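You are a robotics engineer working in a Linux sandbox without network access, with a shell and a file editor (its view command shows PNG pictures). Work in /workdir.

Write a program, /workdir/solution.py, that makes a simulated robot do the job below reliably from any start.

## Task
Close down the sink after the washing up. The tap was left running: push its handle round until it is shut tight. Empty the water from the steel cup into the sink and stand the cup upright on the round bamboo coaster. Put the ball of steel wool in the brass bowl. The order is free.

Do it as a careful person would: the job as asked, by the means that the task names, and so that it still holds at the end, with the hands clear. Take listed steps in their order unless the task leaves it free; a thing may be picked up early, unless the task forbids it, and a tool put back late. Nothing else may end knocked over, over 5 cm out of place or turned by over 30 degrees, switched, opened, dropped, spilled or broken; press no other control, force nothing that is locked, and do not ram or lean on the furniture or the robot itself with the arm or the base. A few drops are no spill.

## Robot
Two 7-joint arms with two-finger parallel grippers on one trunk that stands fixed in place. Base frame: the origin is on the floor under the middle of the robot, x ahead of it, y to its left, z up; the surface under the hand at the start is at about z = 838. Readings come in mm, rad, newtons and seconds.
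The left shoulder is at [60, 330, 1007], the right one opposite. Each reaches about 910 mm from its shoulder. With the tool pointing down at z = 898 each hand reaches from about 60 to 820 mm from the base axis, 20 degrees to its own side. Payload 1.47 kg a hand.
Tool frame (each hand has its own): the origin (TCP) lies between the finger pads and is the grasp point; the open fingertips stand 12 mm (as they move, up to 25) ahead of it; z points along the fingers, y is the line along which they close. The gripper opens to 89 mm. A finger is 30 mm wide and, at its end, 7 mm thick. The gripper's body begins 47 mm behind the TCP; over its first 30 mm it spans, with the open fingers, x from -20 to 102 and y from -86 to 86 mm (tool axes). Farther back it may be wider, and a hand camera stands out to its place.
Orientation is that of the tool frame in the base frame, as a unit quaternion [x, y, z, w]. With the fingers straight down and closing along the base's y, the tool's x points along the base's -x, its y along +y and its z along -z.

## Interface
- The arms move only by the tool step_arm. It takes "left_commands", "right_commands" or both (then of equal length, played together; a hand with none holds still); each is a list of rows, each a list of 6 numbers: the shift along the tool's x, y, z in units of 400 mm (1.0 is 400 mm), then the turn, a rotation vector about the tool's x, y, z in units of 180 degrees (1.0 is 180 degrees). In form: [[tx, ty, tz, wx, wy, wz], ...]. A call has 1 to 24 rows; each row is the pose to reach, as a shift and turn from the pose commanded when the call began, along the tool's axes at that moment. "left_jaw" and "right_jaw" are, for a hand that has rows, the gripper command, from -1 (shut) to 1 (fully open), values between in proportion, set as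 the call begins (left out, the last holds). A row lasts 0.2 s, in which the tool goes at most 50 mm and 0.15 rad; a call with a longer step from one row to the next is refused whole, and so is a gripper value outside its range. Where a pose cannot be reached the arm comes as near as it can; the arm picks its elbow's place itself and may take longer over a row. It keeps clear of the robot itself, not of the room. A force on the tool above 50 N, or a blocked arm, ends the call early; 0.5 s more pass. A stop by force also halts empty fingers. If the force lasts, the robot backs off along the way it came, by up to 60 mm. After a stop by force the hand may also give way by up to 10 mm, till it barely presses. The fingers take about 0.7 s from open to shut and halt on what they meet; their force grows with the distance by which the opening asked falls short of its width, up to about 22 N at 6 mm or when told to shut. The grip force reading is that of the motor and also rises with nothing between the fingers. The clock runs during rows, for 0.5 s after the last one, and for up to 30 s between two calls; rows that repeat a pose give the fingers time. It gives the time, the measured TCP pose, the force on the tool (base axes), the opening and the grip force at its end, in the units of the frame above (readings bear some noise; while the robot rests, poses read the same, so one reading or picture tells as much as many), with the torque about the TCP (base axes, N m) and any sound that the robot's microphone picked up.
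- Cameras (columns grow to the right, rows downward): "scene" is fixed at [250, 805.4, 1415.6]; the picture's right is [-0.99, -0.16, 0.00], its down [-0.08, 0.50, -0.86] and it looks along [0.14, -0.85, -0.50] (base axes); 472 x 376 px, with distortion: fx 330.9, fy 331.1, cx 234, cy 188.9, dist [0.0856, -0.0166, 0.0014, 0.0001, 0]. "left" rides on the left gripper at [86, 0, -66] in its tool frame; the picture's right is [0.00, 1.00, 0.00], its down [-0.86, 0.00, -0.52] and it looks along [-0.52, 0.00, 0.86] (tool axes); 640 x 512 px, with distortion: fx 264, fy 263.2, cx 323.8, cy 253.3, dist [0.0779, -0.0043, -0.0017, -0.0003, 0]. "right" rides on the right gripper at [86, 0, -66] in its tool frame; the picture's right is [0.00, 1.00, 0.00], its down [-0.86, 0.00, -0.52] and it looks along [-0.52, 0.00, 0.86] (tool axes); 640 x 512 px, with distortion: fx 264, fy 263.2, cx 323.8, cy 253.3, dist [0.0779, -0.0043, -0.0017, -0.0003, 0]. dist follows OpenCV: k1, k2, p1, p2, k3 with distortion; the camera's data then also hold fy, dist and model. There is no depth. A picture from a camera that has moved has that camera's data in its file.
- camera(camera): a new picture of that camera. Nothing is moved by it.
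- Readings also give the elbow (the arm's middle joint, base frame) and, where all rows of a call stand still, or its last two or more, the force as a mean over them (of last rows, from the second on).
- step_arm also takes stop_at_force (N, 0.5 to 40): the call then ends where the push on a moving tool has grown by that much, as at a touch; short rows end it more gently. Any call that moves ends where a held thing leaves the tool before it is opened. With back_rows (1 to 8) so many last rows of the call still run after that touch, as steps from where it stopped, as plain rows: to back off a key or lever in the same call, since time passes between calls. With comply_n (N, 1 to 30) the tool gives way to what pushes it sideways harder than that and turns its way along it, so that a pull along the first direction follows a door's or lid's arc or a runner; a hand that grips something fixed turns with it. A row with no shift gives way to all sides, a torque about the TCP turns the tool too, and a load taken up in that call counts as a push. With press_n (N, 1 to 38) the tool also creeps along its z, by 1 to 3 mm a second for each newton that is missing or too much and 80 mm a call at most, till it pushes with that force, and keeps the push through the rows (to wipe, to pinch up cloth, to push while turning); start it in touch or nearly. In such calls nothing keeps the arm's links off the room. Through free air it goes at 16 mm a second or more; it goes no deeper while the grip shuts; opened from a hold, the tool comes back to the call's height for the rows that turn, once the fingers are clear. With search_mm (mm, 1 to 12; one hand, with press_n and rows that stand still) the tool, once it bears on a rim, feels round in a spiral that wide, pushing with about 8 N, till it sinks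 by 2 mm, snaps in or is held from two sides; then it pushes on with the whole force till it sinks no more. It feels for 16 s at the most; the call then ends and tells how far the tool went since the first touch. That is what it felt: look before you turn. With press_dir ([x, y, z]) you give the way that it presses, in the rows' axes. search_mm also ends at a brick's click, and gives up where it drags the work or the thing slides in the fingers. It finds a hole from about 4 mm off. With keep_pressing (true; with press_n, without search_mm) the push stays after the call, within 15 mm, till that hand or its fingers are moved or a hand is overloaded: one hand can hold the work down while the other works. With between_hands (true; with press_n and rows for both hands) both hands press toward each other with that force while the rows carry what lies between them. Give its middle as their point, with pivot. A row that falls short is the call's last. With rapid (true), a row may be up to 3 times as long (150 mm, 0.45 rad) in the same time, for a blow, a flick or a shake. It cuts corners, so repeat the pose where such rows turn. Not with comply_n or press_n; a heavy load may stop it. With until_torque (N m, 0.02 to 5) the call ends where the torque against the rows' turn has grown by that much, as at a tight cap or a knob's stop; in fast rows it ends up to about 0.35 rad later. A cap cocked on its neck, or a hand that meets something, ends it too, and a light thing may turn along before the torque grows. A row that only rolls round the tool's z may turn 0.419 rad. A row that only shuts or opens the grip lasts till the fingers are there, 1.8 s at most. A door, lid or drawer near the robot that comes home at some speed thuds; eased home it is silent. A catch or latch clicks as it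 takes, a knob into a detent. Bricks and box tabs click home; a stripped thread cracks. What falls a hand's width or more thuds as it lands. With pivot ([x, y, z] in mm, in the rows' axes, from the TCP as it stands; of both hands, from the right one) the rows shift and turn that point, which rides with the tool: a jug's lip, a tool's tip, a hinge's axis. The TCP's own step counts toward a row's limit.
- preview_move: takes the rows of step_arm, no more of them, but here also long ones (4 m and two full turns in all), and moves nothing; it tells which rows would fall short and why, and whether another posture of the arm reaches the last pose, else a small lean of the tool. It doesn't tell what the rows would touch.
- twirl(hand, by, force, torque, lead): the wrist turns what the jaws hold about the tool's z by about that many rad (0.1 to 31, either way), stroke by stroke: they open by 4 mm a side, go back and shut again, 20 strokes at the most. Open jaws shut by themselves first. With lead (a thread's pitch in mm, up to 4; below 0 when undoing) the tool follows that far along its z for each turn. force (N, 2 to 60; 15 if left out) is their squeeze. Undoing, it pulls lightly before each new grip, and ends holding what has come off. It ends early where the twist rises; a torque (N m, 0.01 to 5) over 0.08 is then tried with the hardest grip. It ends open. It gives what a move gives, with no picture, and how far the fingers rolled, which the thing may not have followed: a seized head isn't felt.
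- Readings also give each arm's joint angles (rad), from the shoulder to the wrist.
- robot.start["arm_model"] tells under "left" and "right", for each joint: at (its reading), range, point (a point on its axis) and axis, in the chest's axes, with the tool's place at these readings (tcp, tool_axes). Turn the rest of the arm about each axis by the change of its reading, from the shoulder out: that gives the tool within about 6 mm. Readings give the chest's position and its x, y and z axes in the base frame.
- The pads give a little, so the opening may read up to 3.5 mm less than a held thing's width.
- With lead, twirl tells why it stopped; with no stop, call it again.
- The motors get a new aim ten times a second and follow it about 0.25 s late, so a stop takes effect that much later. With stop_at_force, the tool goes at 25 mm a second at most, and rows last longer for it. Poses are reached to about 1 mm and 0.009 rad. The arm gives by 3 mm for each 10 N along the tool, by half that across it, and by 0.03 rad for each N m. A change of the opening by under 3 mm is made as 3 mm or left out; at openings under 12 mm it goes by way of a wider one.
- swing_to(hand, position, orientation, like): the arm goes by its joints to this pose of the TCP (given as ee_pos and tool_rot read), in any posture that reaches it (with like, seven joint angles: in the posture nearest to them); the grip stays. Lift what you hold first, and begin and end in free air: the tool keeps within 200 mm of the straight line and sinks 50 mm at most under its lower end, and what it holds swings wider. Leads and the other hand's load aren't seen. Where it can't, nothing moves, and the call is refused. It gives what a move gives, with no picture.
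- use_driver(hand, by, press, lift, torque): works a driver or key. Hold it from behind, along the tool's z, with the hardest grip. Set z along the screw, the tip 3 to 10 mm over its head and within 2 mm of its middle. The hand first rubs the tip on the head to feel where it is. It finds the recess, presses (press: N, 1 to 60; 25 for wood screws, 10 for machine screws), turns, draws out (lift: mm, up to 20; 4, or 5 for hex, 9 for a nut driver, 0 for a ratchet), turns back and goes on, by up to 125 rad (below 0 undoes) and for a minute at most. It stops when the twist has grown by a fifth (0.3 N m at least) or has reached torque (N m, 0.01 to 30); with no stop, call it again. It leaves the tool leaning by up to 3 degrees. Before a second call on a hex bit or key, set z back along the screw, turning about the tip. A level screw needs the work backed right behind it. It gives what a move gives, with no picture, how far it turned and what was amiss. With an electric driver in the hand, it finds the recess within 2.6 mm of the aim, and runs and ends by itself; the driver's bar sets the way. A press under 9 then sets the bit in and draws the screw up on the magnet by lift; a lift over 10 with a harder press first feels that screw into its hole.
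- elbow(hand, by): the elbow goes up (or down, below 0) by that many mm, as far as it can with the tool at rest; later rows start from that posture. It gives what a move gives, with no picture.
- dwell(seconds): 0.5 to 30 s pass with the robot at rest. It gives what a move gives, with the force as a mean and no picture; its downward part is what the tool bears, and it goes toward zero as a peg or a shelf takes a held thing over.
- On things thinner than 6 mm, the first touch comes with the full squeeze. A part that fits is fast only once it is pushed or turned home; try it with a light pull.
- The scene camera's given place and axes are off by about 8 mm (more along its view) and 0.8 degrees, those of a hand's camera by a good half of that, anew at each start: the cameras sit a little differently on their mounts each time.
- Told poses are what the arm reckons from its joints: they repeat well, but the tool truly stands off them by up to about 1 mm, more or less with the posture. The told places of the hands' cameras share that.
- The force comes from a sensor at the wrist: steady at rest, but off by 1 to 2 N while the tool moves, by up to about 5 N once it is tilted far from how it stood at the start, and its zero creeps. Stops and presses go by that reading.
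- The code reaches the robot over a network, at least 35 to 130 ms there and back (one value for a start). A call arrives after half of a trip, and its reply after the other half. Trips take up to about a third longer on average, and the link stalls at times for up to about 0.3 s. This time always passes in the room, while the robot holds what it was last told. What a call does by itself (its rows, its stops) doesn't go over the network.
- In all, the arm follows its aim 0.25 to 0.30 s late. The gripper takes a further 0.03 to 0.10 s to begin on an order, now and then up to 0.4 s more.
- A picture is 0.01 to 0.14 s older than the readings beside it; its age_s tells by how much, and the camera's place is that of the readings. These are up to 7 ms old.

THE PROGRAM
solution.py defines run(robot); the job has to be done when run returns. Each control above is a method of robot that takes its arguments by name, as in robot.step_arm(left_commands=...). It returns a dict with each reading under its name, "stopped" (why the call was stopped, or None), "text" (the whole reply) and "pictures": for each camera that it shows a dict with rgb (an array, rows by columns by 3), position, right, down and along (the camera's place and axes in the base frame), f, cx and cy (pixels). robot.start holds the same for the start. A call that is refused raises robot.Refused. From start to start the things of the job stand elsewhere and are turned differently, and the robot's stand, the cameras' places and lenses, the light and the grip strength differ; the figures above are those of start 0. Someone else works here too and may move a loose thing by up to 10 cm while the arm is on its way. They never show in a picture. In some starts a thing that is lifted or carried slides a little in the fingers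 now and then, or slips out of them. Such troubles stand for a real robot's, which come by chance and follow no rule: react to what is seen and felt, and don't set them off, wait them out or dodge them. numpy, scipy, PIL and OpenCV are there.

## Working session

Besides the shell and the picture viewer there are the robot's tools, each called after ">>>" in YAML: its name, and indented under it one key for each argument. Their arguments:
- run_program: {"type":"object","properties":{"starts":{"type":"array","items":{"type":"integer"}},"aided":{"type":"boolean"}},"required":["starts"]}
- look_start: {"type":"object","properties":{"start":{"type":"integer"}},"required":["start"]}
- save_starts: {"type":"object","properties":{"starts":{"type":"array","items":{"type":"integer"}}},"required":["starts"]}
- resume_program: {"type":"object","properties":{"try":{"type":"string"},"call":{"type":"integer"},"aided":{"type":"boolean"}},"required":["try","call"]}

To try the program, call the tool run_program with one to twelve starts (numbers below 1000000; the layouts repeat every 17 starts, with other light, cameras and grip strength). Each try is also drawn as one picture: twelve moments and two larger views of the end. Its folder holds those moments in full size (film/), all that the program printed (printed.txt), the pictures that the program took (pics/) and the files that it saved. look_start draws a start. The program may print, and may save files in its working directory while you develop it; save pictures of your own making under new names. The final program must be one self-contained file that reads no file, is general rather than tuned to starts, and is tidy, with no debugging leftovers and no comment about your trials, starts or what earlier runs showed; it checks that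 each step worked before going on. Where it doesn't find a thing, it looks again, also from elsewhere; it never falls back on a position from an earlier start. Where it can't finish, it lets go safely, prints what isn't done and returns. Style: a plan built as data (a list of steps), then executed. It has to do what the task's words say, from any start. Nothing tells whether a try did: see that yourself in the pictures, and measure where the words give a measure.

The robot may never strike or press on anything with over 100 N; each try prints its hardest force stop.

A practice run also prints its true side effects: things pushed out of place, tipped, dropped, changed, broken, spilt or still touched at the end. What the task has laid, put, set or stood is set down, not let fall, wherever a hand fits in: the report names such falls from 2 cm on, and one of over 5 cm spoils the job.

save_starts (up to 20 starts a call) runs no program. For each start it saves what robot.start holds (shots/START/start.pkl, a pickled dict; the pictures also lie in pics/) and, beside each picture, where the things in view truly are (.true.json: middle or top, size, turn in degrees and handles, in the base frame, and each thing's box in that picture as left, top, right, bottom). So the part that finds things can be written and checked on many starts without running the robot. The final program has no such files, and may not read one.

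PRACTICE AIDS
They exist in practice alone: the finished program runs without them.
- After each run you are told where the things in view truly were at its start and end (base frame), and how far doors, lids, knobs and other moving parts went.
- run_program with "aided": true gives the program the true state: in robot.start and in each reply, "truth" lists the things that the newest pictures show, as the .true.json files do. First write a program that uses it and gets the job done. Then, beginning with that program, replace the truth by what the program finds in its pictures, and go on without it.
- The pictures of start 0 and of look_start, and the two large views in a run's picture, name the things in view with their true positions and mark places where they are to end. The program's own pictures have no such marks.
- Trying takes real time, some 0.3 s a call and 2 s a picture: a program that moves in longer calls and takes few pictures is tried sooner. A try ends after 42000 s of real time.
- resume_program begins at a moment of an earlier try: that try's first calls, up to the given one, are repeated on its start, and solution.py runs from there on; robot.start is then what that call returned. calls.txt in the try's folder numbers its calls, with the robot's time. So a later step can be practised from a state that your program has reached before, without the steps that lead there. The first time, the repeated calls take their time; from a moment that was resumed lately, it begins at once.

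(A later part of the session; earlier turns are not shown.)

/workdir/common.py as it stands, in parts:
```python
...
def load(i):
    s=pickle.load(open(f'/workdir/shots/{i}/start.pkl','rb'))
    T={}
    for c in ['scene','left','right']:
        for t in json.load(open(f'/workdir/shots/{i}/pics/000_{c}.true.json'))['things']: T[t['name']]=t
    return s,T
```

>>> run_program:
  starts: [18,19,20,21,22,23,25,27]
  aided: true

```text
start 18: the program ran to its end; ended at 121 s after 75 calls; force stops 0; side effects: none; picture: runs/008_start18/film.png
truly, at the start (base frame, mm): kitchen tap middle [695.0, -212.0, 1033.0], turned to 55.0 degrees (shut 0.0, open 90.0); steel cup middle [330.0, 100.0, 891.0], turned 173.0 degrees; steel sink middle [510.0, -205.0, 755.0], turned -90.0 degrees; bamboo coaster middle [363.0, 465.0, 841.0], turned 21.0 degrees; steel scourer middle [566.0, 117.0, 855.0], turned -76.0 degrees; bell metal bowl middle [450.0, 242.0, 861.0], turned -145.0 degrees; kitchen light switch middle [91.0, -694.0, 1262.0], turned to 22.0 degrees (shut 0.0, open 22.0); yard light switch middle [59.0, -694.0, 1264.0], turned to 0.0 degrees (shut 0.0, open 22.0); kitchen left window bolt middle [721.0, 82.0, 1128.0], slid to 32.0 (shut 0.0, open 32.0)
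truly, at the end (base frame, mm): kitchen tap middle [692.0, -205.0, 1033.0], turned to -0.0 degrees (shut 0.0, open 90.0); steel cup middle [365.0, 463.0, 897.0], turned -167.0 degrees; steel sink middle [510.0, -205.0, 755.0], turned -90.0 degrees; bamboo coaster middle [363.0, 465.0, 841.0], turned 21.0 degrees; steel scourer middle [452.0, 243.0, 865.0], turned -85.0 degrees; bell metal bowl middle [449.0, 243.0, 861.0], turned -145.0 degrees; kitchen light switch middle [91.0, -694.0, 1262.0], turned to 22.0 degrees (shut 0.0, open 22.0); white mug middle [577.0, 420.0, 887.0], turned 80.0 degrees; yard light switch middle [59.0, -694.0, 1264.0], turned to 0.0 degrees (shut 0.0, open 22.0); sponge middle [688.0, 155.0, 938.0]; exhaust fan switch middle [27.0, -694.0, 1264.0], turned to 0.0 degrees (shut 0.0, open 22.0); kitchen left window bolt middle [721.0, 82.0, 1128.0], slid to 32.0 (shut 0.0, open 32.0); dish soap dispenser middle [688.0, 155.0, 882.0], turned -90.0 degrees; wash shed light switch middle [-5.0, -694.0, 1262.0], turned to 22.0 degrees (shut 0.0, open 22.0); white mug middle [674.0, 408.0, 887.0], turned -50.0 degrees; white mug middle [570.0, 541.0, 887.0], turned 90.0 degrees
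truly, parts that move: kitchen tap turns from 0 (shut) to 90 (open) degrees: 55 at the start, -0 to 55 on the way, -0 at the end; kitchen light switch turns from 0 (shut) to 22 (open) degrees: 22 at the start, 22 to 22 on the way, 22 at the end; yard light switch turns from 0 (shut) to 22 (open) degrees: 0 at the start, 0 to 0 on the way, 0 at the end; kitchen left window bolt slides from 0 (shut) to 32 (open) mm: 32 at the start, 32 to 32 on the way, 32 at the end; kitchen right window bolt slides from 0 (shut) to 32 (open) mm: 32 at the start, 32 to 32 on the way, 32 at the end; kitchen right window turns from 0 (shut) to 85 (open) degrees: 0 at the start, 0 to 0 on the way, 0 at the end; exhaust fan switch turns from 0 (shut) to 22 (open) degrees: 0 at the start, 0 to 0 on the way, 0 at the end; wash shed light switch turns from 0 (shut) to 22 (open) degrees: 22 at the start, 22 to 22 on the way, 22 at the end
swept [-43.1 -23.7  27.2] [-0.1 -1.9  2.4] [ 1.7 -0.3 -1.5  2.3  0.2  0.  -0.6]
tap -0.0
weight 2.1 1
empty weight 1.4 tilt 1 in hand [ 0.  38.5 43.3]
cup off [ 2. -2. 56.] 0
bowl z 887.1
scourer off [3. 0. 4.]

start 19: the program ran to its end; ended at 120 s after 74 calls; force stops 0; side effects: none; picture: runs/008_start19/film.png
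truly, at the start (base frame, mm): kitchen tap middle [695.0, -262.0, 1033.0], turned to 55.0 degrees (shut 0.0, open 90.0); steel cup middle [342.0, 127.0, 891.0], turned 149.0 degrees; steel sink middle [510.0, -255.0, 755.0], turned -90.0 degrees; bamboo coaster middle [277.0, 334.0, 841.0], turned 4.0 degrees; steel scourer middle [518.0, 33.0, 855.0], turned 77.0 degrees; bell metal bowl middle [386.0, 310.0, 861.0], turned -70.0 degrees; yard light switch middle [59.0, -744.0, 1264.0], turned to 0.0 degrees (shut 0.0, open 22.0); exhaust fan switch middle [27.0, -744.0, 1264.0], turned to 0.0 degrees (shut 0.0, open 22.0); kitchen left window bolt middle [721.0, 32.0, 1128.0], slid to 32.0 (shut 0.0, open 32.0)
truly, at the end (base frame, mm): kitchen tap middle [692.0, -255.0, 1033.0], turned to -0.0 degrees (shut 0.0, open 90.0); steel cup middle [278.0, 332.0, 897.0], turned 149.0 degrees; steel sink middle [510.0, -255.0, 755.0], turned -90.0 degrees; bamboo coaster middle [277.0, 334.0, 841.0], turned 4.0 degrees; steel scourer middle [385.0, 310.0, 865.0], turned -166.0 degrees; bell metal bowl middle [386.0, 310.0, 861.0], turned -70.0 degrees; white mug middle [577.0, 370.0, 887.0], turned 80.0 degrees; sponge middle [688.0, 105.0, 938.0]; kitchen left window bolt middle [721.0, 32.0, 1128.0], slid to 32.0 (shut 0.0, open 32.0); dish soap dispenser middle [688.0, 105.0, 882.0], turned -90.0 degrees; white mug middle [674.0, 358.0, 887.0], turned -50.0 degrees; white mug middle [570.0, 491.0, 887.0], turned 90.0 degrees; kitchen right window bolt middle [721.0, -71.0, 1128.0], slid to 32.0 (shut 0.0, open 32.0); wooden spatula middle [651.0, 490.0, 954.0], turned 91.0 degrees; white mug middle [666.0, 463.0, 887.0], turned 40.0 degrees
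truly, parts that move: kitchen tap turns from 0 (shut) to 90 (open) degrees: 55 at the start, -0 to 55 on the way, -0 at the end; yard light switch turns from 0 (shut) to 22 (open) degrees: 0 at the start, 0 to 0 on the way, 0 at the end; exhaust fan switch turns from 0 (shut) to 22 (open) degrees: 0 at the start, 0 to 0 on the way, 0 at the end; kitchen left window bolt slides from 0 (shut) to 32 (open) mm: 32 at the start, 32 to 32 on the way, 32 at the end; kitchen right window bolt slides from 0 (shut) to 32 (open) mm: 32 at the start, 32 to 32 on the way, 32 at the end; kitchen right window turns from 0 (shut) to 85 (open) degrees: 0 at the start, 0 to 0 on the way, 0 at the end; kitchen light switch turns from 0 (shut) to 22 (open) degrees: 22 at the start, 22 to 22 on the way, 22 at the end; wash shed light switch turns from 0 (shut) to 22 (open) degrees: 22 at the start, 22 to 22 on the way, 22 at the end
swept [-43.9 -22.7  26.3] [ 0.4 -3.8 -0.8] [ 1.6 -0.4 -1.4  2.2  0.5  0.1 -1. ]
tap -0.0
weight 2.1999999999999997 1
empty weight 0.9 tilt 1 in hand [ 1.3 39.6 38.1]
cup off [ 1. -2. 56.] 0
bowl z 887.5
scourer off [-1.  0.  4.]

start 20: the program ran to its end; ended at 117 s after 74 calls; force stops 0; side effects: none; picture: runs/008_start20/film.png
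truly, at the start (base frame, mm): kitchen tap middle [795.0, -262.0, 1033.0], turned to 55.0 degrees (shut 0.0, open 90.0); steel cup middle [457.0, 83.0, 891.0], turned -42.0 degrees; steel sink middle [610.0, -255.0, 755.0], turned -90.0 degrees; bamboo coaster middle [385.0, 244.0, 841.0], turned -126.0 degrees; steel scourer middle [657.0, 24.0, 855.0], turned -86.0 degrees; bell metal bowl middle [490.0, 389.0, 861.0], turned 7.0 degrees
truly, at the end (base frame, mm): kitchen tap middle [792.0, -255.0, 1033.0], turned to -0.0 degrees (shut 0.0, open 90.0); steel cup middle [386.0, 242.0, 897.0], turned -42.0 degrees; steel sink middle [610.0, -255.0, 755.0], turned -90.0 degrees; bamboo coaster middle [385.0, 244.0, 841.0], turned -126.0 degrees; steel scourer middle [488.0, 388.0, 865.0], turned -84.0 degrees; bell metal bowl middle [489.0, 390.0, 861.0], turned 8.0 degrees; exhaust fan switch middle [127.0, -744.0, 1264.0], turned to 0.0 degrees (shut 0.0, open 22.0); wash shed light switch middle [95.0, -744.0, 1262.0], turned to 22.0 degrees (shut 0.0, open 22.0); white mug middle [677.0, 370.0, 887.0], turned 80.0 degrees; sponge middle [788.0, 105.0, 938.0]; kitchen left window bolt middle [821.0, 32.0, 1128.0], slid to 32.0 (shut 0.0, open 32.0); dish soap dispenser middle [788.0, 105.0, 882.0], turned -90.0 degrees; white mug middle [774.0, 358.0, 887.0], turned -50.0 degrees; white mug middle [670.0, 490.0, 887.0], turned 90.0 degrees; kitchen right window bolt middle [821.0, -71.0, 1128.0], slid to 32.0 (shut 0.0, open 32.0); wooden spatula middle [751.0, 490.0, 954.0], turned 91.0 degrees
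truly, parts that move: kitchen tap turns from 0 (shut) to 90 (open) degrees: 55 at the start, -0 to 55 on the way, -0 at the end; kitchen left window bolt slides from 0 (shut) to 32 (open) mm: 32 at the start, 32 to 32 on the way, 32 at the end; kitchen right window bolt slides from 0 (shut) to 32 (open) mm: 32 at the start, 32 to 32 on the way, 32 at the end; kitchen right window turns from 0 (shut) to 85 (open) degrees: 0 at the start, 0 to 0 on the way, 0 at the end; kitchen light switch turns from 0 (shut) to 22 (open) degrees: 22 at the start, 22 to 22 on the way, 22 at the end; yard light switch turns from 0 (shut) to 22 (open) degrees: 0 at the start, 0 to 0 on the way, 0 at the end; exhaust fan switch turns from 0 (shut) to 22 (open) degrees: 0 at the start, 0 to 0 on the way, 0 at the end; wash shed light switch turns from 0 (shut) to 22 (open) degrees: 22 at the start, 22 to 22 on the way, 22 at the end
swept [-43.6 -24.8  26.7] [ 0.5 -0.8  0.5] [-0.6  0.4  0.8  1.8  0.7  0.2 -1.1]
tap -0.0
weight 2.1 1
empty weight 1.2 tilt 1 in hand [ 0.4 38.7 54.9]
cup off [ 1. -2. 56.] 0
bowl z 890.9
scourer off [-1. -2.  4.]

start 21: the program ran to its end; ended at 121 s after 74 calls; force stops 0; side effects: steel mug tipped; picture: runs/008_start21/film.png
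truly, at the start (base frame, mm): kitchen tap middle [745.0, -212.0, 1033.0], turned to 55.0 degrees (shut 0.0, open 90.0); steel cup middle [380.0, 122.0, 891.0], turned 105.0 degrees; steel sink middle [560.0, -205.0, 755.0], turned -90.0 degrees; bamboo coaster middle [526.0, 241.0, 841.0], turned 25.0 degrees; steel scourer middle [621.0, 104.0, 855.0], turned -77.0 degrees; bell metal bowl middle [462.0, 390.0, 861.0], turned 66.0 degrees; exhaust fan switch middle [77.0, -694.0, 1264.0], turned to 0.0 degrees (shut 0.0, open 22.0); wash shed light switch middle [45.0, -694.0, 1262.0], turned to 22.0 degrees (shut 0.0, open 22.0)
truly, at the end (base frame, mm): kitchen tap middle [742.0, -205.0, 1033.0], turned to -0.0 degrees (shut 0.0, open 90.0); steel cup middle [395.0, 277.0, 879.0], turned 64.0 degrees; steel sink middle [560.0, -205.0, 755.0], turned -90.0 degrees; bamboo coaster middle [526.0, 241.0, 841.0], turned 25.0 degrees; steel scourer middle [460.0, 389.0, 865.0], turned -25.0 degrees; bell metal bowl middle [461.0, 392.0, 861.0], turned 65.0 degrees; kitchen light switch middle [141.0, -694.0, 1262.0], turned to 22.0 degrees (shut 0.0, open 22.0); yard light switch middle [109.0, -694.0, 1264.0], turned to 0.0 degrees (shut 0.0, open 22.0); exhaust fan switch middle [77.0, -694.0, 1264.0], turned to 0.0 degrees (shut 0.0, open 22.0); white mug middle [627.0, 420.0, 887.0], turned 80.0 degrees; wash shed light switch middle [45.0, -694.0, 1262.0], turned to 22.0 degrees (shut 0.0, open 22.0); sponge middle [738.0, 156.0, 938.0]; dish soap dispenser middle [738.0, 155.0, 882.0], turned -90.0 degrees; white mug middle [724.0, 408.0, 887.0], turned -50.0 degrees; white mug middle [620.0, 541.0, 887.0], turned 90.0 degrees; wooden spatula middle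 [701.0, 540.0, 954.0], turned 91.0 degrees
truly, parts that move: kitchen tap turns from 0 (shut) to 90 (open) degrees: 55 at the start, -0 to 55 on the way, -0 at the end; exhaust fan switch turns from 0 (shut) to 22 (open) degrees: 0 at the start, 0 to 0 on the way, 0 at the end; wash shed light switch turns from 0 (shut) to 22 (open) degrees: 22 at the start, 22 to 22 on the way, 22 at the end; kitchen right window turns from 0 (shut) to 85 (open) degrees: 0 at the start, 0 to 0 on the way, 0 at the end; kitchen light switch turns from 0 (shut) to 22 (open) degrees: 22 at the start, 22 to 22 on the way, 22 at the end; yard light switch turns from 0 (shut) to 22 (open) degrees: 0 at the start, 0 to 0 on the way, 0 at the end
swept [-44.5 -23.9  26.3] [-1.  -1.1  0.4] [ 0.2  0.1  0.   2.   1.2  0.3 -1.4]
tap -0.0
weight 2.4 1
empty weight 1.4 tilt 1 in hand [ 0.3 39.  42.4]
cup off [ 1. -2. 56.] 0
bowl z 888.8
scourer off [-1. -3.  4.]

start 22: the program ran to its end; ended at 117 s after 74 calls; force stops 0; side effects: none; picture: runs/008_start22/film.png
truly, at the start (base frame, mm): kitchen tap middle [745.0, -212.0, 1033.0], turned to 55.0 degrees (shut 0.0, open 90.0); steel cup middle [466.0, 146.0, 891.0], turned -9.0 degrees; steel sink middle [560.0, -205.0, 755.0], turned -90.0 degrees; bamboo coaster middle [454.0, 302.0, 841.0], turned -3.0 degrees; steel scourer middle [626.0, 61.0, 855.0], turned 7.0 degrees; bell metal bowl middle [609.0, 217.0, 861.0], turned -150.0 degrees; kitchen left window bolt middle [771.0, 82.0, 1128.0], slid to 32.0 (shut 0.0, open 32.0); kitchen right window bolt middle [771.0, -21.0, 1128.0], slid to 32.0 (shut 0.0, open 32.0); sponge middle [738.0, 156.0, 938.0]
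truly, at the end (base frame, mm): kitchen tap middle [742.0, -205.0, 1033.0], turned to 0.0 degrees (shut 0.0, open 90.0); steel cup middle [456.0, 301.0, 897.0], turned -7.0 degrees; steel sink middle [560.0, -205.0, 755.0], turned -90.0 degrees; bamboo coaster middle [454.0, 302.0, 841.0], turned -3.0 degrees; steel scourer middle [610.0, 218.0, 865.0], turned 7.0 degrees; bell metal bowl middle [608.0, 217.0, 861.0], turned -151.0 degrees; white mug middle [627.0, 420.0, 887.0], turned 80.0 degrees; sponge middle [738.0, 156.0, 938.0]; kitchen left window bolt middle [771.0, 82.0, 1128.0], slid to 32.0 (shut 0.0, open 32.0); dish soap dispenser middle [738.0, 155.0, 882.0], turned -90.0 degrees; white mug middle [724.0, 408.0, 887.0], turned -50.0 degrees; white mug middle [620.0, 541.0, 887.0], turned 90.0 degrees; kitchen right window bolt middle [771.0, -21.0, 1128.0], slid to 32.0 (shut 0.0, open 32.0); wooden spatula middle [701.0, 540.0, 954.0], turned 91.0 degrees
truly, parts that move: kitchen tap turns from 0 (shut) to 90 (open) degrees: 55 at the start, -0 to 55 on the way, 0 at the end; kitchen left window bolt slides from 0 (shut) to 32 (open) mm: 32 at the start, 32 to 32 on the way, 32 at the end; kitchen right window bolt slides from 0 (shut) to 32 (open) mm: 32 at the start, 32 to 32 on the way, 32 at the end; kitchen right window turns from 0 (shut) to 85 (open) degrees: 0 at the start, 0 to 0 on the way, 0 at the end; kitchen light switch turns from 0 (shut) to 22 (open) degrees: 22 at the start, 22 to 22 on the way, 22 at the end
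swept [-43.9 -23.1  26.4] [-0.7  0.5  0.7] [ 0.2  0.2 -0.1  2.   1.2  0.2 -1.4]
tap 0.0
weight 2.2 1
empty weight 1.4 tilt 0 in hand [-0.9 40.3 44.7]
cup off [ 2. -1. 56.] 0
bowl z 887.5
scourer off [2. 1. 4.]

start 23: the program ran to its end; ended at 121 s after 75 calls; force stops 0; side effects: none; picture: runs/008_start23/film.png
truly, at the start (base frame, mm): kitchen tap middle [745.0, -212.0, 1033.0], turned to 55.0 degrees (shut 0.0, open 90.0); steel cup middle [366.0, 127.0, 891.0], turned -57.0 degrees; steel sink middle [560.0, -205.0, 755.0], turned -90.0 degrees; bamboo coaster middle [391.0, 458.0, 841.0], turned -22.0 degrees; steel scourer middle [499.0, 92.0, 855.0], turned 66.0 degrees; bell metal bowl middle [545.0, 231.0, 861.0], turned -89.0 degrees; yard light switch middle [109.0, -694.0, 1264.0], turned to 0.0 degrees (shut 0.0, open 22.0); exhaust fan switch middle [77.0, -694.0, 1264.0], turned to 0.0 degrees (shut 0.0, open 22.0); wash shed light switch middle [45.0, -694.0, 1262.0], turned to 22.0 degrees (shut 0.0, open 22.0); kitchen left window bolt middle [771.0, 82.0, 1128.0], slid to 32.0 (shut 0.0, open 32.0)
truly, at the end (base frame, mm): kitchen tap middle [742.0, -205.0, 1033.0], turned to -0.0 degrees (shut 0.0, open 90.0); steel cup middle [393.0, 457.0, 897.0], turned -29.0 degrees; steel sink middle [560.0, -205.0, 755.0], turned -90.0 degrees; bamboo coaster middle [391.0, 458.0, 841.0], turned -22.0 degrees; steel scourer middle [544.0, 234.0, 865.0], turned 64.0 degrees; bell metal bowl middle [545.0, 230.0, 861.0], turned -88.0 degrees; kitchen light switch middle [141.0, -694.0, 1262.0], turned to 22.0 degrees (shut 0.0, open 22.0); yard light switch middle [109.0, -694.0, 1264.0], turned to 0.0 degrees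 (shut 0.0, open 22.0); exhaust fan switch middle [77.0, -694.0, 1264.0], turned to 0.0 degrees (shut 0.0, open 22.0); white mug middle [627.0, 420.0, 887.0], turned 80.0 degrees; wash shed light switch middle [45.0, -694.0, 1262.0], turned to 22.0 degrees (shut 0.0, open 22.0); sponge middle [738.0, 155.0, 938.0]; kitchen left window bolt middle [771.0, 82.0, 1128.0], slid to 32.0 (shut 0.0, open 32.0); dish soap dispenser middle [738.0, 155.0, 882.0], turned -90.0 degrees; white mug middle [724.0, 408.0, 887.0], turned -50.0 degrees; white mug middle [620.0, 540.0, 887.0], turned 90.0 degrees
truly, parts that move: kitchen tap turns from 0 (shut) to 90 (open) degrees: 55 at the start, -0 to 55 on the way, -0 at the end; yard light switch turns from 0 (shut) to 22 (open) degrees: 0 at the start, 0 to 0 on the way, 0 at the end; exhaust fan switch turns from 0 (shut) to 22 (open) degrees: 0 at the start, 0 to 0 on the way, 0 at the end; wash shed light switch turns from 0 (shut) to 22 (open) degrees: 22 at the start, 22 to 22 on the way, 22 at the end; kitchen left window bolt slides from 0 (shut) to 32 (open) mm: 32 at the start, 32 to 32 on the way, 32 at the end; kitchen right window bolt slides from 0 (shut) to 32 (open) mm: 32 at the start, 32 to 32 on the way, 32 at the end; kitchen right window turns from 0 (shut) to 85 (open) degrees: 0 at the start, 0 to 0 on the way, 0 at the end; kitchen light switch turns from 0 (shut) to 22 (open) degrees: 22 at the start, 22 to 22 on the way, 22 at the end
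swept [-43.6 -23.8  26.6] [-0.5 -1.4  0.7] [ 0.2  0.2 -0.   2.   1.2  0.2 -1.3]
tap -0.0
weight 2.3000000000000003 1
empty weight 1.5999999999999999 tilt 1 in hand [-0.8 39.6 39.9]
cup off [ 2. -1. 56.] 0
bowl z 885.7
scourer off [-1.  4.  4.]

start 25: the program ran to its end; ended at 120 s after 75 calls; force stops 0; side effects: none; picture: runs/008_start25/film.png
truly, at the start (base frame, mm): kitchen tap middle [745.0, -212.0, 1033.0], turned to 55.0 degrees (shut 0.0, open 90.0); steel cup middle [455.0, 100.0, 891.0], turned -29.0 degrees; steel sink middle [560.0, -205.0, 755.0], turned -90.0 degrees; bamboo coaster middle [478.0, 478.0, 841.0], turned -16.0 degrees; steel scourer middle [602.0, 129.0, 855.0], turned -55.0 degrees; bell metal bowl middle [495.0, 357.0, 861.0], turned -173.0 degrees; kitchen light switch middle [141.0, -694.0, 1262.0], turned to 22.0 degrees (shut 0.0, open 22.0); yard light switch middle [109.0, -694.0, 1264.0], turned to 0.0 degrees (shut 0.0, open 22.0); exhaust fan switch middle [77.0, -694.0, 1264.0], turned to 0.0 degrees (shut 0.0, open 22.0); wash shed light switch middle [45.0, -694.0, 1262.0], turned to 22.0 degrees (shut 0.0, open 22.0); kitchen left window bolt middle [771.0, 82.0, 1128.0], slid to 32.0 (shut 0.0, open 32.0)
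truly, at the end (base frame, mm): kitchen tap middle [742.0, -205.0, 1033.0], turned to -0.0 degrees (shut 0.0, open 90.0); steel cup middle [477.0, 474.0, 897.0], turned -12.0 degrees; steel sink middle [560.0, -205.0, 755.0], turned -90.0 degrees; bamboo coaster middle [478.0, 478.0, 841.0], turned -16.0 degrees; steel scourer middle [496.0, 356.0, 865.0], turned 2.0 degrees; bell metal bowl middle [493.0, 356.0, 861.0], turned -174.0 degrees; kitchen light switch middle [141.0, -694.0, 1262.0], turned to 22.0 degrees (shut 0.0, open 22.0); yard light switch middle [109.0, -694.0, 1264.0], turned to 0.0 degrees (shut 0.0, open 22.0); exhaust fan switch middle [77.0, -694.0, 1264.0], turned to 0.0 degrees (shut 0.0, open 22.0); white mug middle [631.0, 422.0, 887.0], turned 80.0 degrees; wash shed light switch middle [45.0, -694.0, 1262.0], turned to 22.0 degrees (shut 0.0, open 22.0); sponge middle [738.0, 155.0, 938.0]; kitchen left window bolt middle [771.0, 82.0, 1128.0], slid to 32.0 (shut 0.0, open 32.0); dish soap dispenser middle [738.0, 155.0, 882.0], turned -90.0 degrees; white mug middle [728.0, 410.0, 887.0], turned -50.0 degrees; white mug middle [623.0, 542.0, 887.0], turned 90.0 degrees
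truly, parts that move: kitchen tap turns from 0 (shut) to 90 (open) degrees: 55 at the start, -0 to 55 on the way, -0 at the end; kitchen light switch turns from 0 (shut) to 22 (open) degrees: 22 at the start, 22 to 22 on the way, 22 at the end; yard light switch turns from 0 (shut) to 22 (open) degrees: 0 at the start, 0 to 0 on the way, 0 at the end; exhaust fan switch turns from 0 (shut) to 22 (open) degrees: 0 at the start, 0 to 0 on the way, 0 at the end; wash shed light switch turns from 0 (shut) to 22 (open) degrees: 22 at the start, 22 to 22 on the way, 22 at the end; kitchen left window bolt slides from 0 (shut) to 32 (open) mm: 32 at the start, 32 to 32 on the way, 32 at the end; kitchen right window bolt slides from 0 (shut) to 32 (open) mm: 32 at the start, 32 to 32 on the way, 32 at the end; kitchen right window turns from 0 (shut) to 85 (open) degrees: 0 at the start, 0 to 0 on the way, 0 at the end
swept [-44.  -23.6  27. ] [0.1 0.7 0.6] [ 0.3  0.2 -0.1  2.   1.2  0.3 -1.4]
tap -0.0
weight 2.3 1
empty weight 1.9 tilt 2 in hand [ 1.2 40.  38.2]
cup off [-1. -4. 56.] 0
bowl z 884.9
scourer off [3. 0. 4.]

start 27: the program ran to its end; ended at 124 s after 74 calls; force stops 0; side effects: none; picture: runs/008_start27/film.png
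truly, at the start (base frame, mm): kitchen tap middle [745.0, -312.0, 1033.0], turned to 55.0 degrees (shut 0.0, open 90.0); steel cup middle [358.0, 117.0, 891.0], turned 37.0 degrees; steel sink middle [560.0, -305.0, 755.0], turned -90.0 degrees; bamboo coaster middle [382.0, 321.0, 841.0], turned 86.0 degrees; steel scourer middle [617.0, 9.0, 855.0], turned -63.0 degrees; bell metal bowl middle [605.0, 148.0, 861.0], turned -132.0 degrees; yard light switch middle [109.0, -794.0, 1264.0], turned to 0.0 degrees (shut 0.0, open 22.0); exhaust fan switch middle [77.0, -794.0, 1264.0], turned to 0.0 degrees (shut 0.0, open 22.0); wash shed light switch middle [45.0, -794.0, 1262.0], turned to 22.0 degrees (shut 0.0, open 22.0)
truly, at the end (base frame, mm): kitchen tap middle [742.0, -305.0, 1033.0], turned to -0.0 degrees (shut 0.0, open 90.0); steel cup middle [383.0, 317.0, 897.0], turned 39.0 degrees; steel sink middle [560.0, -305.0, 755.0], turned -90.0 degrees; bamboo coaster middle [382.0, 321.0, 841.0], turned 86.0 degrees; steel scourer middle [606.0, 149.0, 865.0], turned -49.0 degrees; bell metal bowl middle [606.0, 146.0, 861.0], turned -131.0 degrees; white mug middle [627.0, 320.0, 887.0], turned 80.0 degrees; sponge middle [738.0, 55.0, 938.0]; kitchen left window bolt middle [771.0, -18.0, 1128.0], slid to 32.0 (shut 0.0, open 32.0); dish soap dispenser middle [738.0, 55.0, 882.0], turned -90.0 degrees; white mug middle [724.0, 308.0, 887.0], turned -50.0 degrees; white mug middle [620.0, 440.0, 887.0], turned 90.0 degrees; kitchen right window bolt middle [771.0, -121.0, 1128.0], slid to 32.0 (shut 0.0, open 32.0); wooden spatula middle [701.0, 440.0, 954.0], turned 91.0 degrees
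truly, parts that move: kitchen tap turns from 0 (shut) to 90 (open) degrees: 55 at the start, -0 to 55 on the way, -0 at the end; yard light switch turns from 0 (shut) to 22 (open) degrees: 0 at the start, 0 to 0 on the way, 0 at the end; exhaust fan switch turns from 0 (shut) to 22 (open) degrees: 0 at the start, 0 to 0 on the way, 0 at the end; wash shed light switch turns from 0 (shut) to 22 (open) degrees: 22 at the start, 22 to 22 on the way, 22 at the end; kitchen left window bolt slides from 0 (shut) to 32 (open) mm: 32 at the start, 32 to 32 on the way, 32 at the end; kitchen right window bolt slides from 0 (shut) to 32 (open) mm: 32 at the start, 32 to 32 on the way, 32 at the end; kitchen right window turns from 0 (shut) to 85 (open) degrees: 0 at the start, 0 to 0 on the way, 0 at the end; kitchen light switch turns from 0 (shut) to 22 (open) degrees: 22 at the start, 22 to 22 on the way, 22 at the end
swept [-44.7 -22.3  26.4] [ 0.  -2.2  0.7] [ 0.5  0.2 -0.6  1.9  1.3  0.5 -1.5]
tap -0.0
weight 2.4 1
empty weight 1.6 tilt 1 in hand [ 1.2 39.  38.3]
cup off [ 1. -4. 56.] 0
bowl z 888.4
scourer off [0. 3. 4.]
```

```bash
cd /workdir; ls runs dev; python3 - <<'E'
import pickle, numpy as np
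np.set_printoptions(precision=0,suppress=True)
for d,n in (('008_start21','steel cup'),('008_start25','white mug'),('008_start20','steel cup')):
    print(d)
    for m in pickle.load(open(f'runs/{d}/meta.pkl','rb')):
        if m['tag']=='scene' or m['side']!='left' or m['tag']=='survey': continue
        t=m['truth'].get(n)
        yaw=np.degrees(np.arctan2(-m['rot'][1,0],-m['rot'][0,0]))
        print('  ',m['tag'],m['t'],m['pos'],round(yaw),t and (t['centre'],t['tilt']), t and n=='steel cup' and m['rot'].T@(np.array(t['centre'])-m['pos']), m['width'])
E
```

```text
dev:
base0.py
e1.py
e2.py
e3.py
e4.py
e5.py
e6.py
e7.py
head4.py
mont.py
vis0.py

runs:
002_start0
003_start0
004_start0
005_start7
006_start7
007_start12
007_start7
007_start9
008_start18
008_start19
008_start20
008_start21
008_start22
008_start23
008_start25
008_start27
008_start21
   cup hover 44.6 [ 400.   86. 1030.] 30 ([380.0, 122.0, 891.0], 0) [ -1.  41. 139.] 88.8
   cup down 49.2 [401.  87. 928.] 30 ([380.0, 122.0, 891.0], 0) [ 0. 41. 37.] 36.0
   cup held 53.2 [400.  87. 995.] 30 ([380.0, 121.0, 957.0], 1) [ 0. 39. 38.] 5.2
   poured 66.9 [ 507. -109. 1102.] 30 ([530.0, -149.0, 1073.0], 105) [ 0. 40. 37.] 4.8
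   coaster look 77.4 [ 608.  240. 1001.] 30 ([588.0, 274.0, 959.0], 1) [ 0. 39. 42.] 4.4
   coaster near 78.9 [547. 205. 965.] 30 ([528.0, 239.0, 923.0], 1) [-1. 39. 42.] 4.4
   cup placed 87.6 [ 546.  206. 1040.] 30 ([527.0, 239.0, 897.0], 0) [  0.  39. 143.] 88.8
   survey2 89.3 [ 470.  174. 1110.] 20 ([527.0, 239.0, 897.0], 0) [-105.   42.  200.] 88.8
   scourer hover 91.5 [622. 104. 985.] 8 ([527.0, 239.0, 897.0], 0) [ 75. 146.  88.] 88.8
   scourer down 98.1 [621. 104. 876.] 8 ([527.0, 239.0, 897.0], 0) [ 74. 147. -21.] 88.8
   scourer held 102.2 [621. 104. 984.] 8 ([527.0, 239.0, 897.0], 0) [ 74. 147.  88.] 44.0
   bowl look 105.0 [ 486.  423. 1000.] 53 ([399.0, 285.0, 881.0], 89) [162. -13. 118.] 43.6
   bowl near 107.1 [463. 389. 935.] 53 ([395.0, 277.0, 879.0], 89) [131. -13.  56.] 42.0
   scourer placed 118.9 [ 462.  390. 1000.] 53 ([395.0, 277.0, 879.0], 89) [131. -14. 121.] 74.8
   end 121.0 [ 429.  235. 1110.] 20 ([395.0, 277.0, 879.0], 89) [-14.  53. 231.] 88.8
008_start25
   cup hover 43.2 [ 476.   64. 1030.] 30 ([724.0, 408.0, 887.0], 180) False 88.8
   cup down 47.7 [476.  65. 929.] 30 ([724.0, 408.0, 887.0], 180) False 36.0
   cup held 51.5 [476.  65. 994.] 30 ([724.0, 408.0, 887.0], 180) False 7.5
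   poured 64.6 [ 506. -109. 1102.] 30 None None 7.5
   coaster look 77.6 [ 555.  497. 1000.] 45 ([728.0, 410.0, 887.0], 180) False 7.5
   coaster near 79.1 [507. 448. 966.] 44 ([719.0, 516.0, 887.0], 0) False 7.5
   cup placed 87.4 [ 507.  449. 1040.] 45 ([719.0, 516.0, 887.0], 0) False 88.8
   survey2 90.0 [ 469.  174. 1109.] 20 ([728.0, 410.0, 887.0], 180) False 88.8
   scourer hover 92.0 [603. 130. 985.] 25 ([728.0, 410.0, 887.0], 180) False 88.8
   scourer down 98.5 [602. 129. 876.] 25 ([728.0, 410.0, 887.0], 180) False 88.8
   scourer held 101.7 [603. 129. 984.] 25 ([728.0, 410.0, 887.0], 180) False 45.2
   bowl look 104.5 [ 503.  397. 1001.] 78 ([719.0, 516.0, 887.0], 0) False 45.2
   bowl near 106.0 [495. 357. 935.] 79 ([719.0, 516.0, 887.0], 0) False 45.2
   scourer placed 117.6 [494. 357. 999.] 78 ([719.0, 516.0, 887.0], 0) False 74.8
   end 120.3 [ 430.  235. 1110.] 20 ([623.0, 542.0, 887.0], 180) False 88.8
008_start20
   cup hover 43.9 [ 477.   47. 1030.] 30 ([457.0, 83.0, 891.0], 0) [ -0.  41. 139.] 88.8
   cup down 48.6 [477.  47. 928.] 30 ([457.0, 83.0, 891.0], 0) [-0. 41. 37.] 35.6
   cup held 52.6 [478.  48. 996.] 30 ([458.0, 82.0, 957.0], 1) [ 0. 39. 39.] 4.8
   poured 65.7 [ 556. -158. 1102.] 30 ([584.0, -207.0, 1076.0], 105) [ 0. 40. 47.] 4.3
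   coaster look 76.1 [ 468.  244. 1001.] 30 ([448.0, 277.0, 946.0], 1) [ 0. 39. 55.] 4.3
   coaster near 77.7 [405. 208. 965.] 30 ([386.0, 242.0, 911.0], 1) [-0. 39. 54.] 4.3
   cup placed 84.9 [ 405.  208. 1041.] 30 ([386.0, 242.0, 897.0], 0) [ -0.  39. 144.] 88.3
   survey2 86.8 [ 520.  125. 1110.] 20 ([386.0, 242.0, 897.0], 0) [ 55. 156. 223.] 88.3
   scourer hover 88.9 [657.  24. 985.] 18 ([386.0, 242.0, 897.0], 0) [191. 290.  89.] 88.3
   scourer down 95.5 [657.  24. 875.] 18 ([386.0, 242.0, 897.0], 0) [191. 290. -21.] 88.3
   scourer held 99.0 [657.  24. 984.] 18 ([386.0, 242.0, 897.0], 0) [191. 291.  88.] 42.8
   bowl look 102.0 [ 527.  405. 1000.] 23 ([386.0, 242.0, 897.0], 0) [193. -95. 104.] 41.2
   bowl near 103.5 [490. 388. 935.] 23 ([386.0, 242.0, 897.0], 0) [153. -94.  37.] 41.2
   scourer placed 114.8 [ 490.  388. 1000.] 23 ([386.0, 242.0, 897.0], 0) [152. -95. 103.] 75.2
   end 117.2 [ 480.  185. 1109.] 20 ([386.0, 242.0, 897.0], 0) [ 38.  86. 220.] 88.8
```

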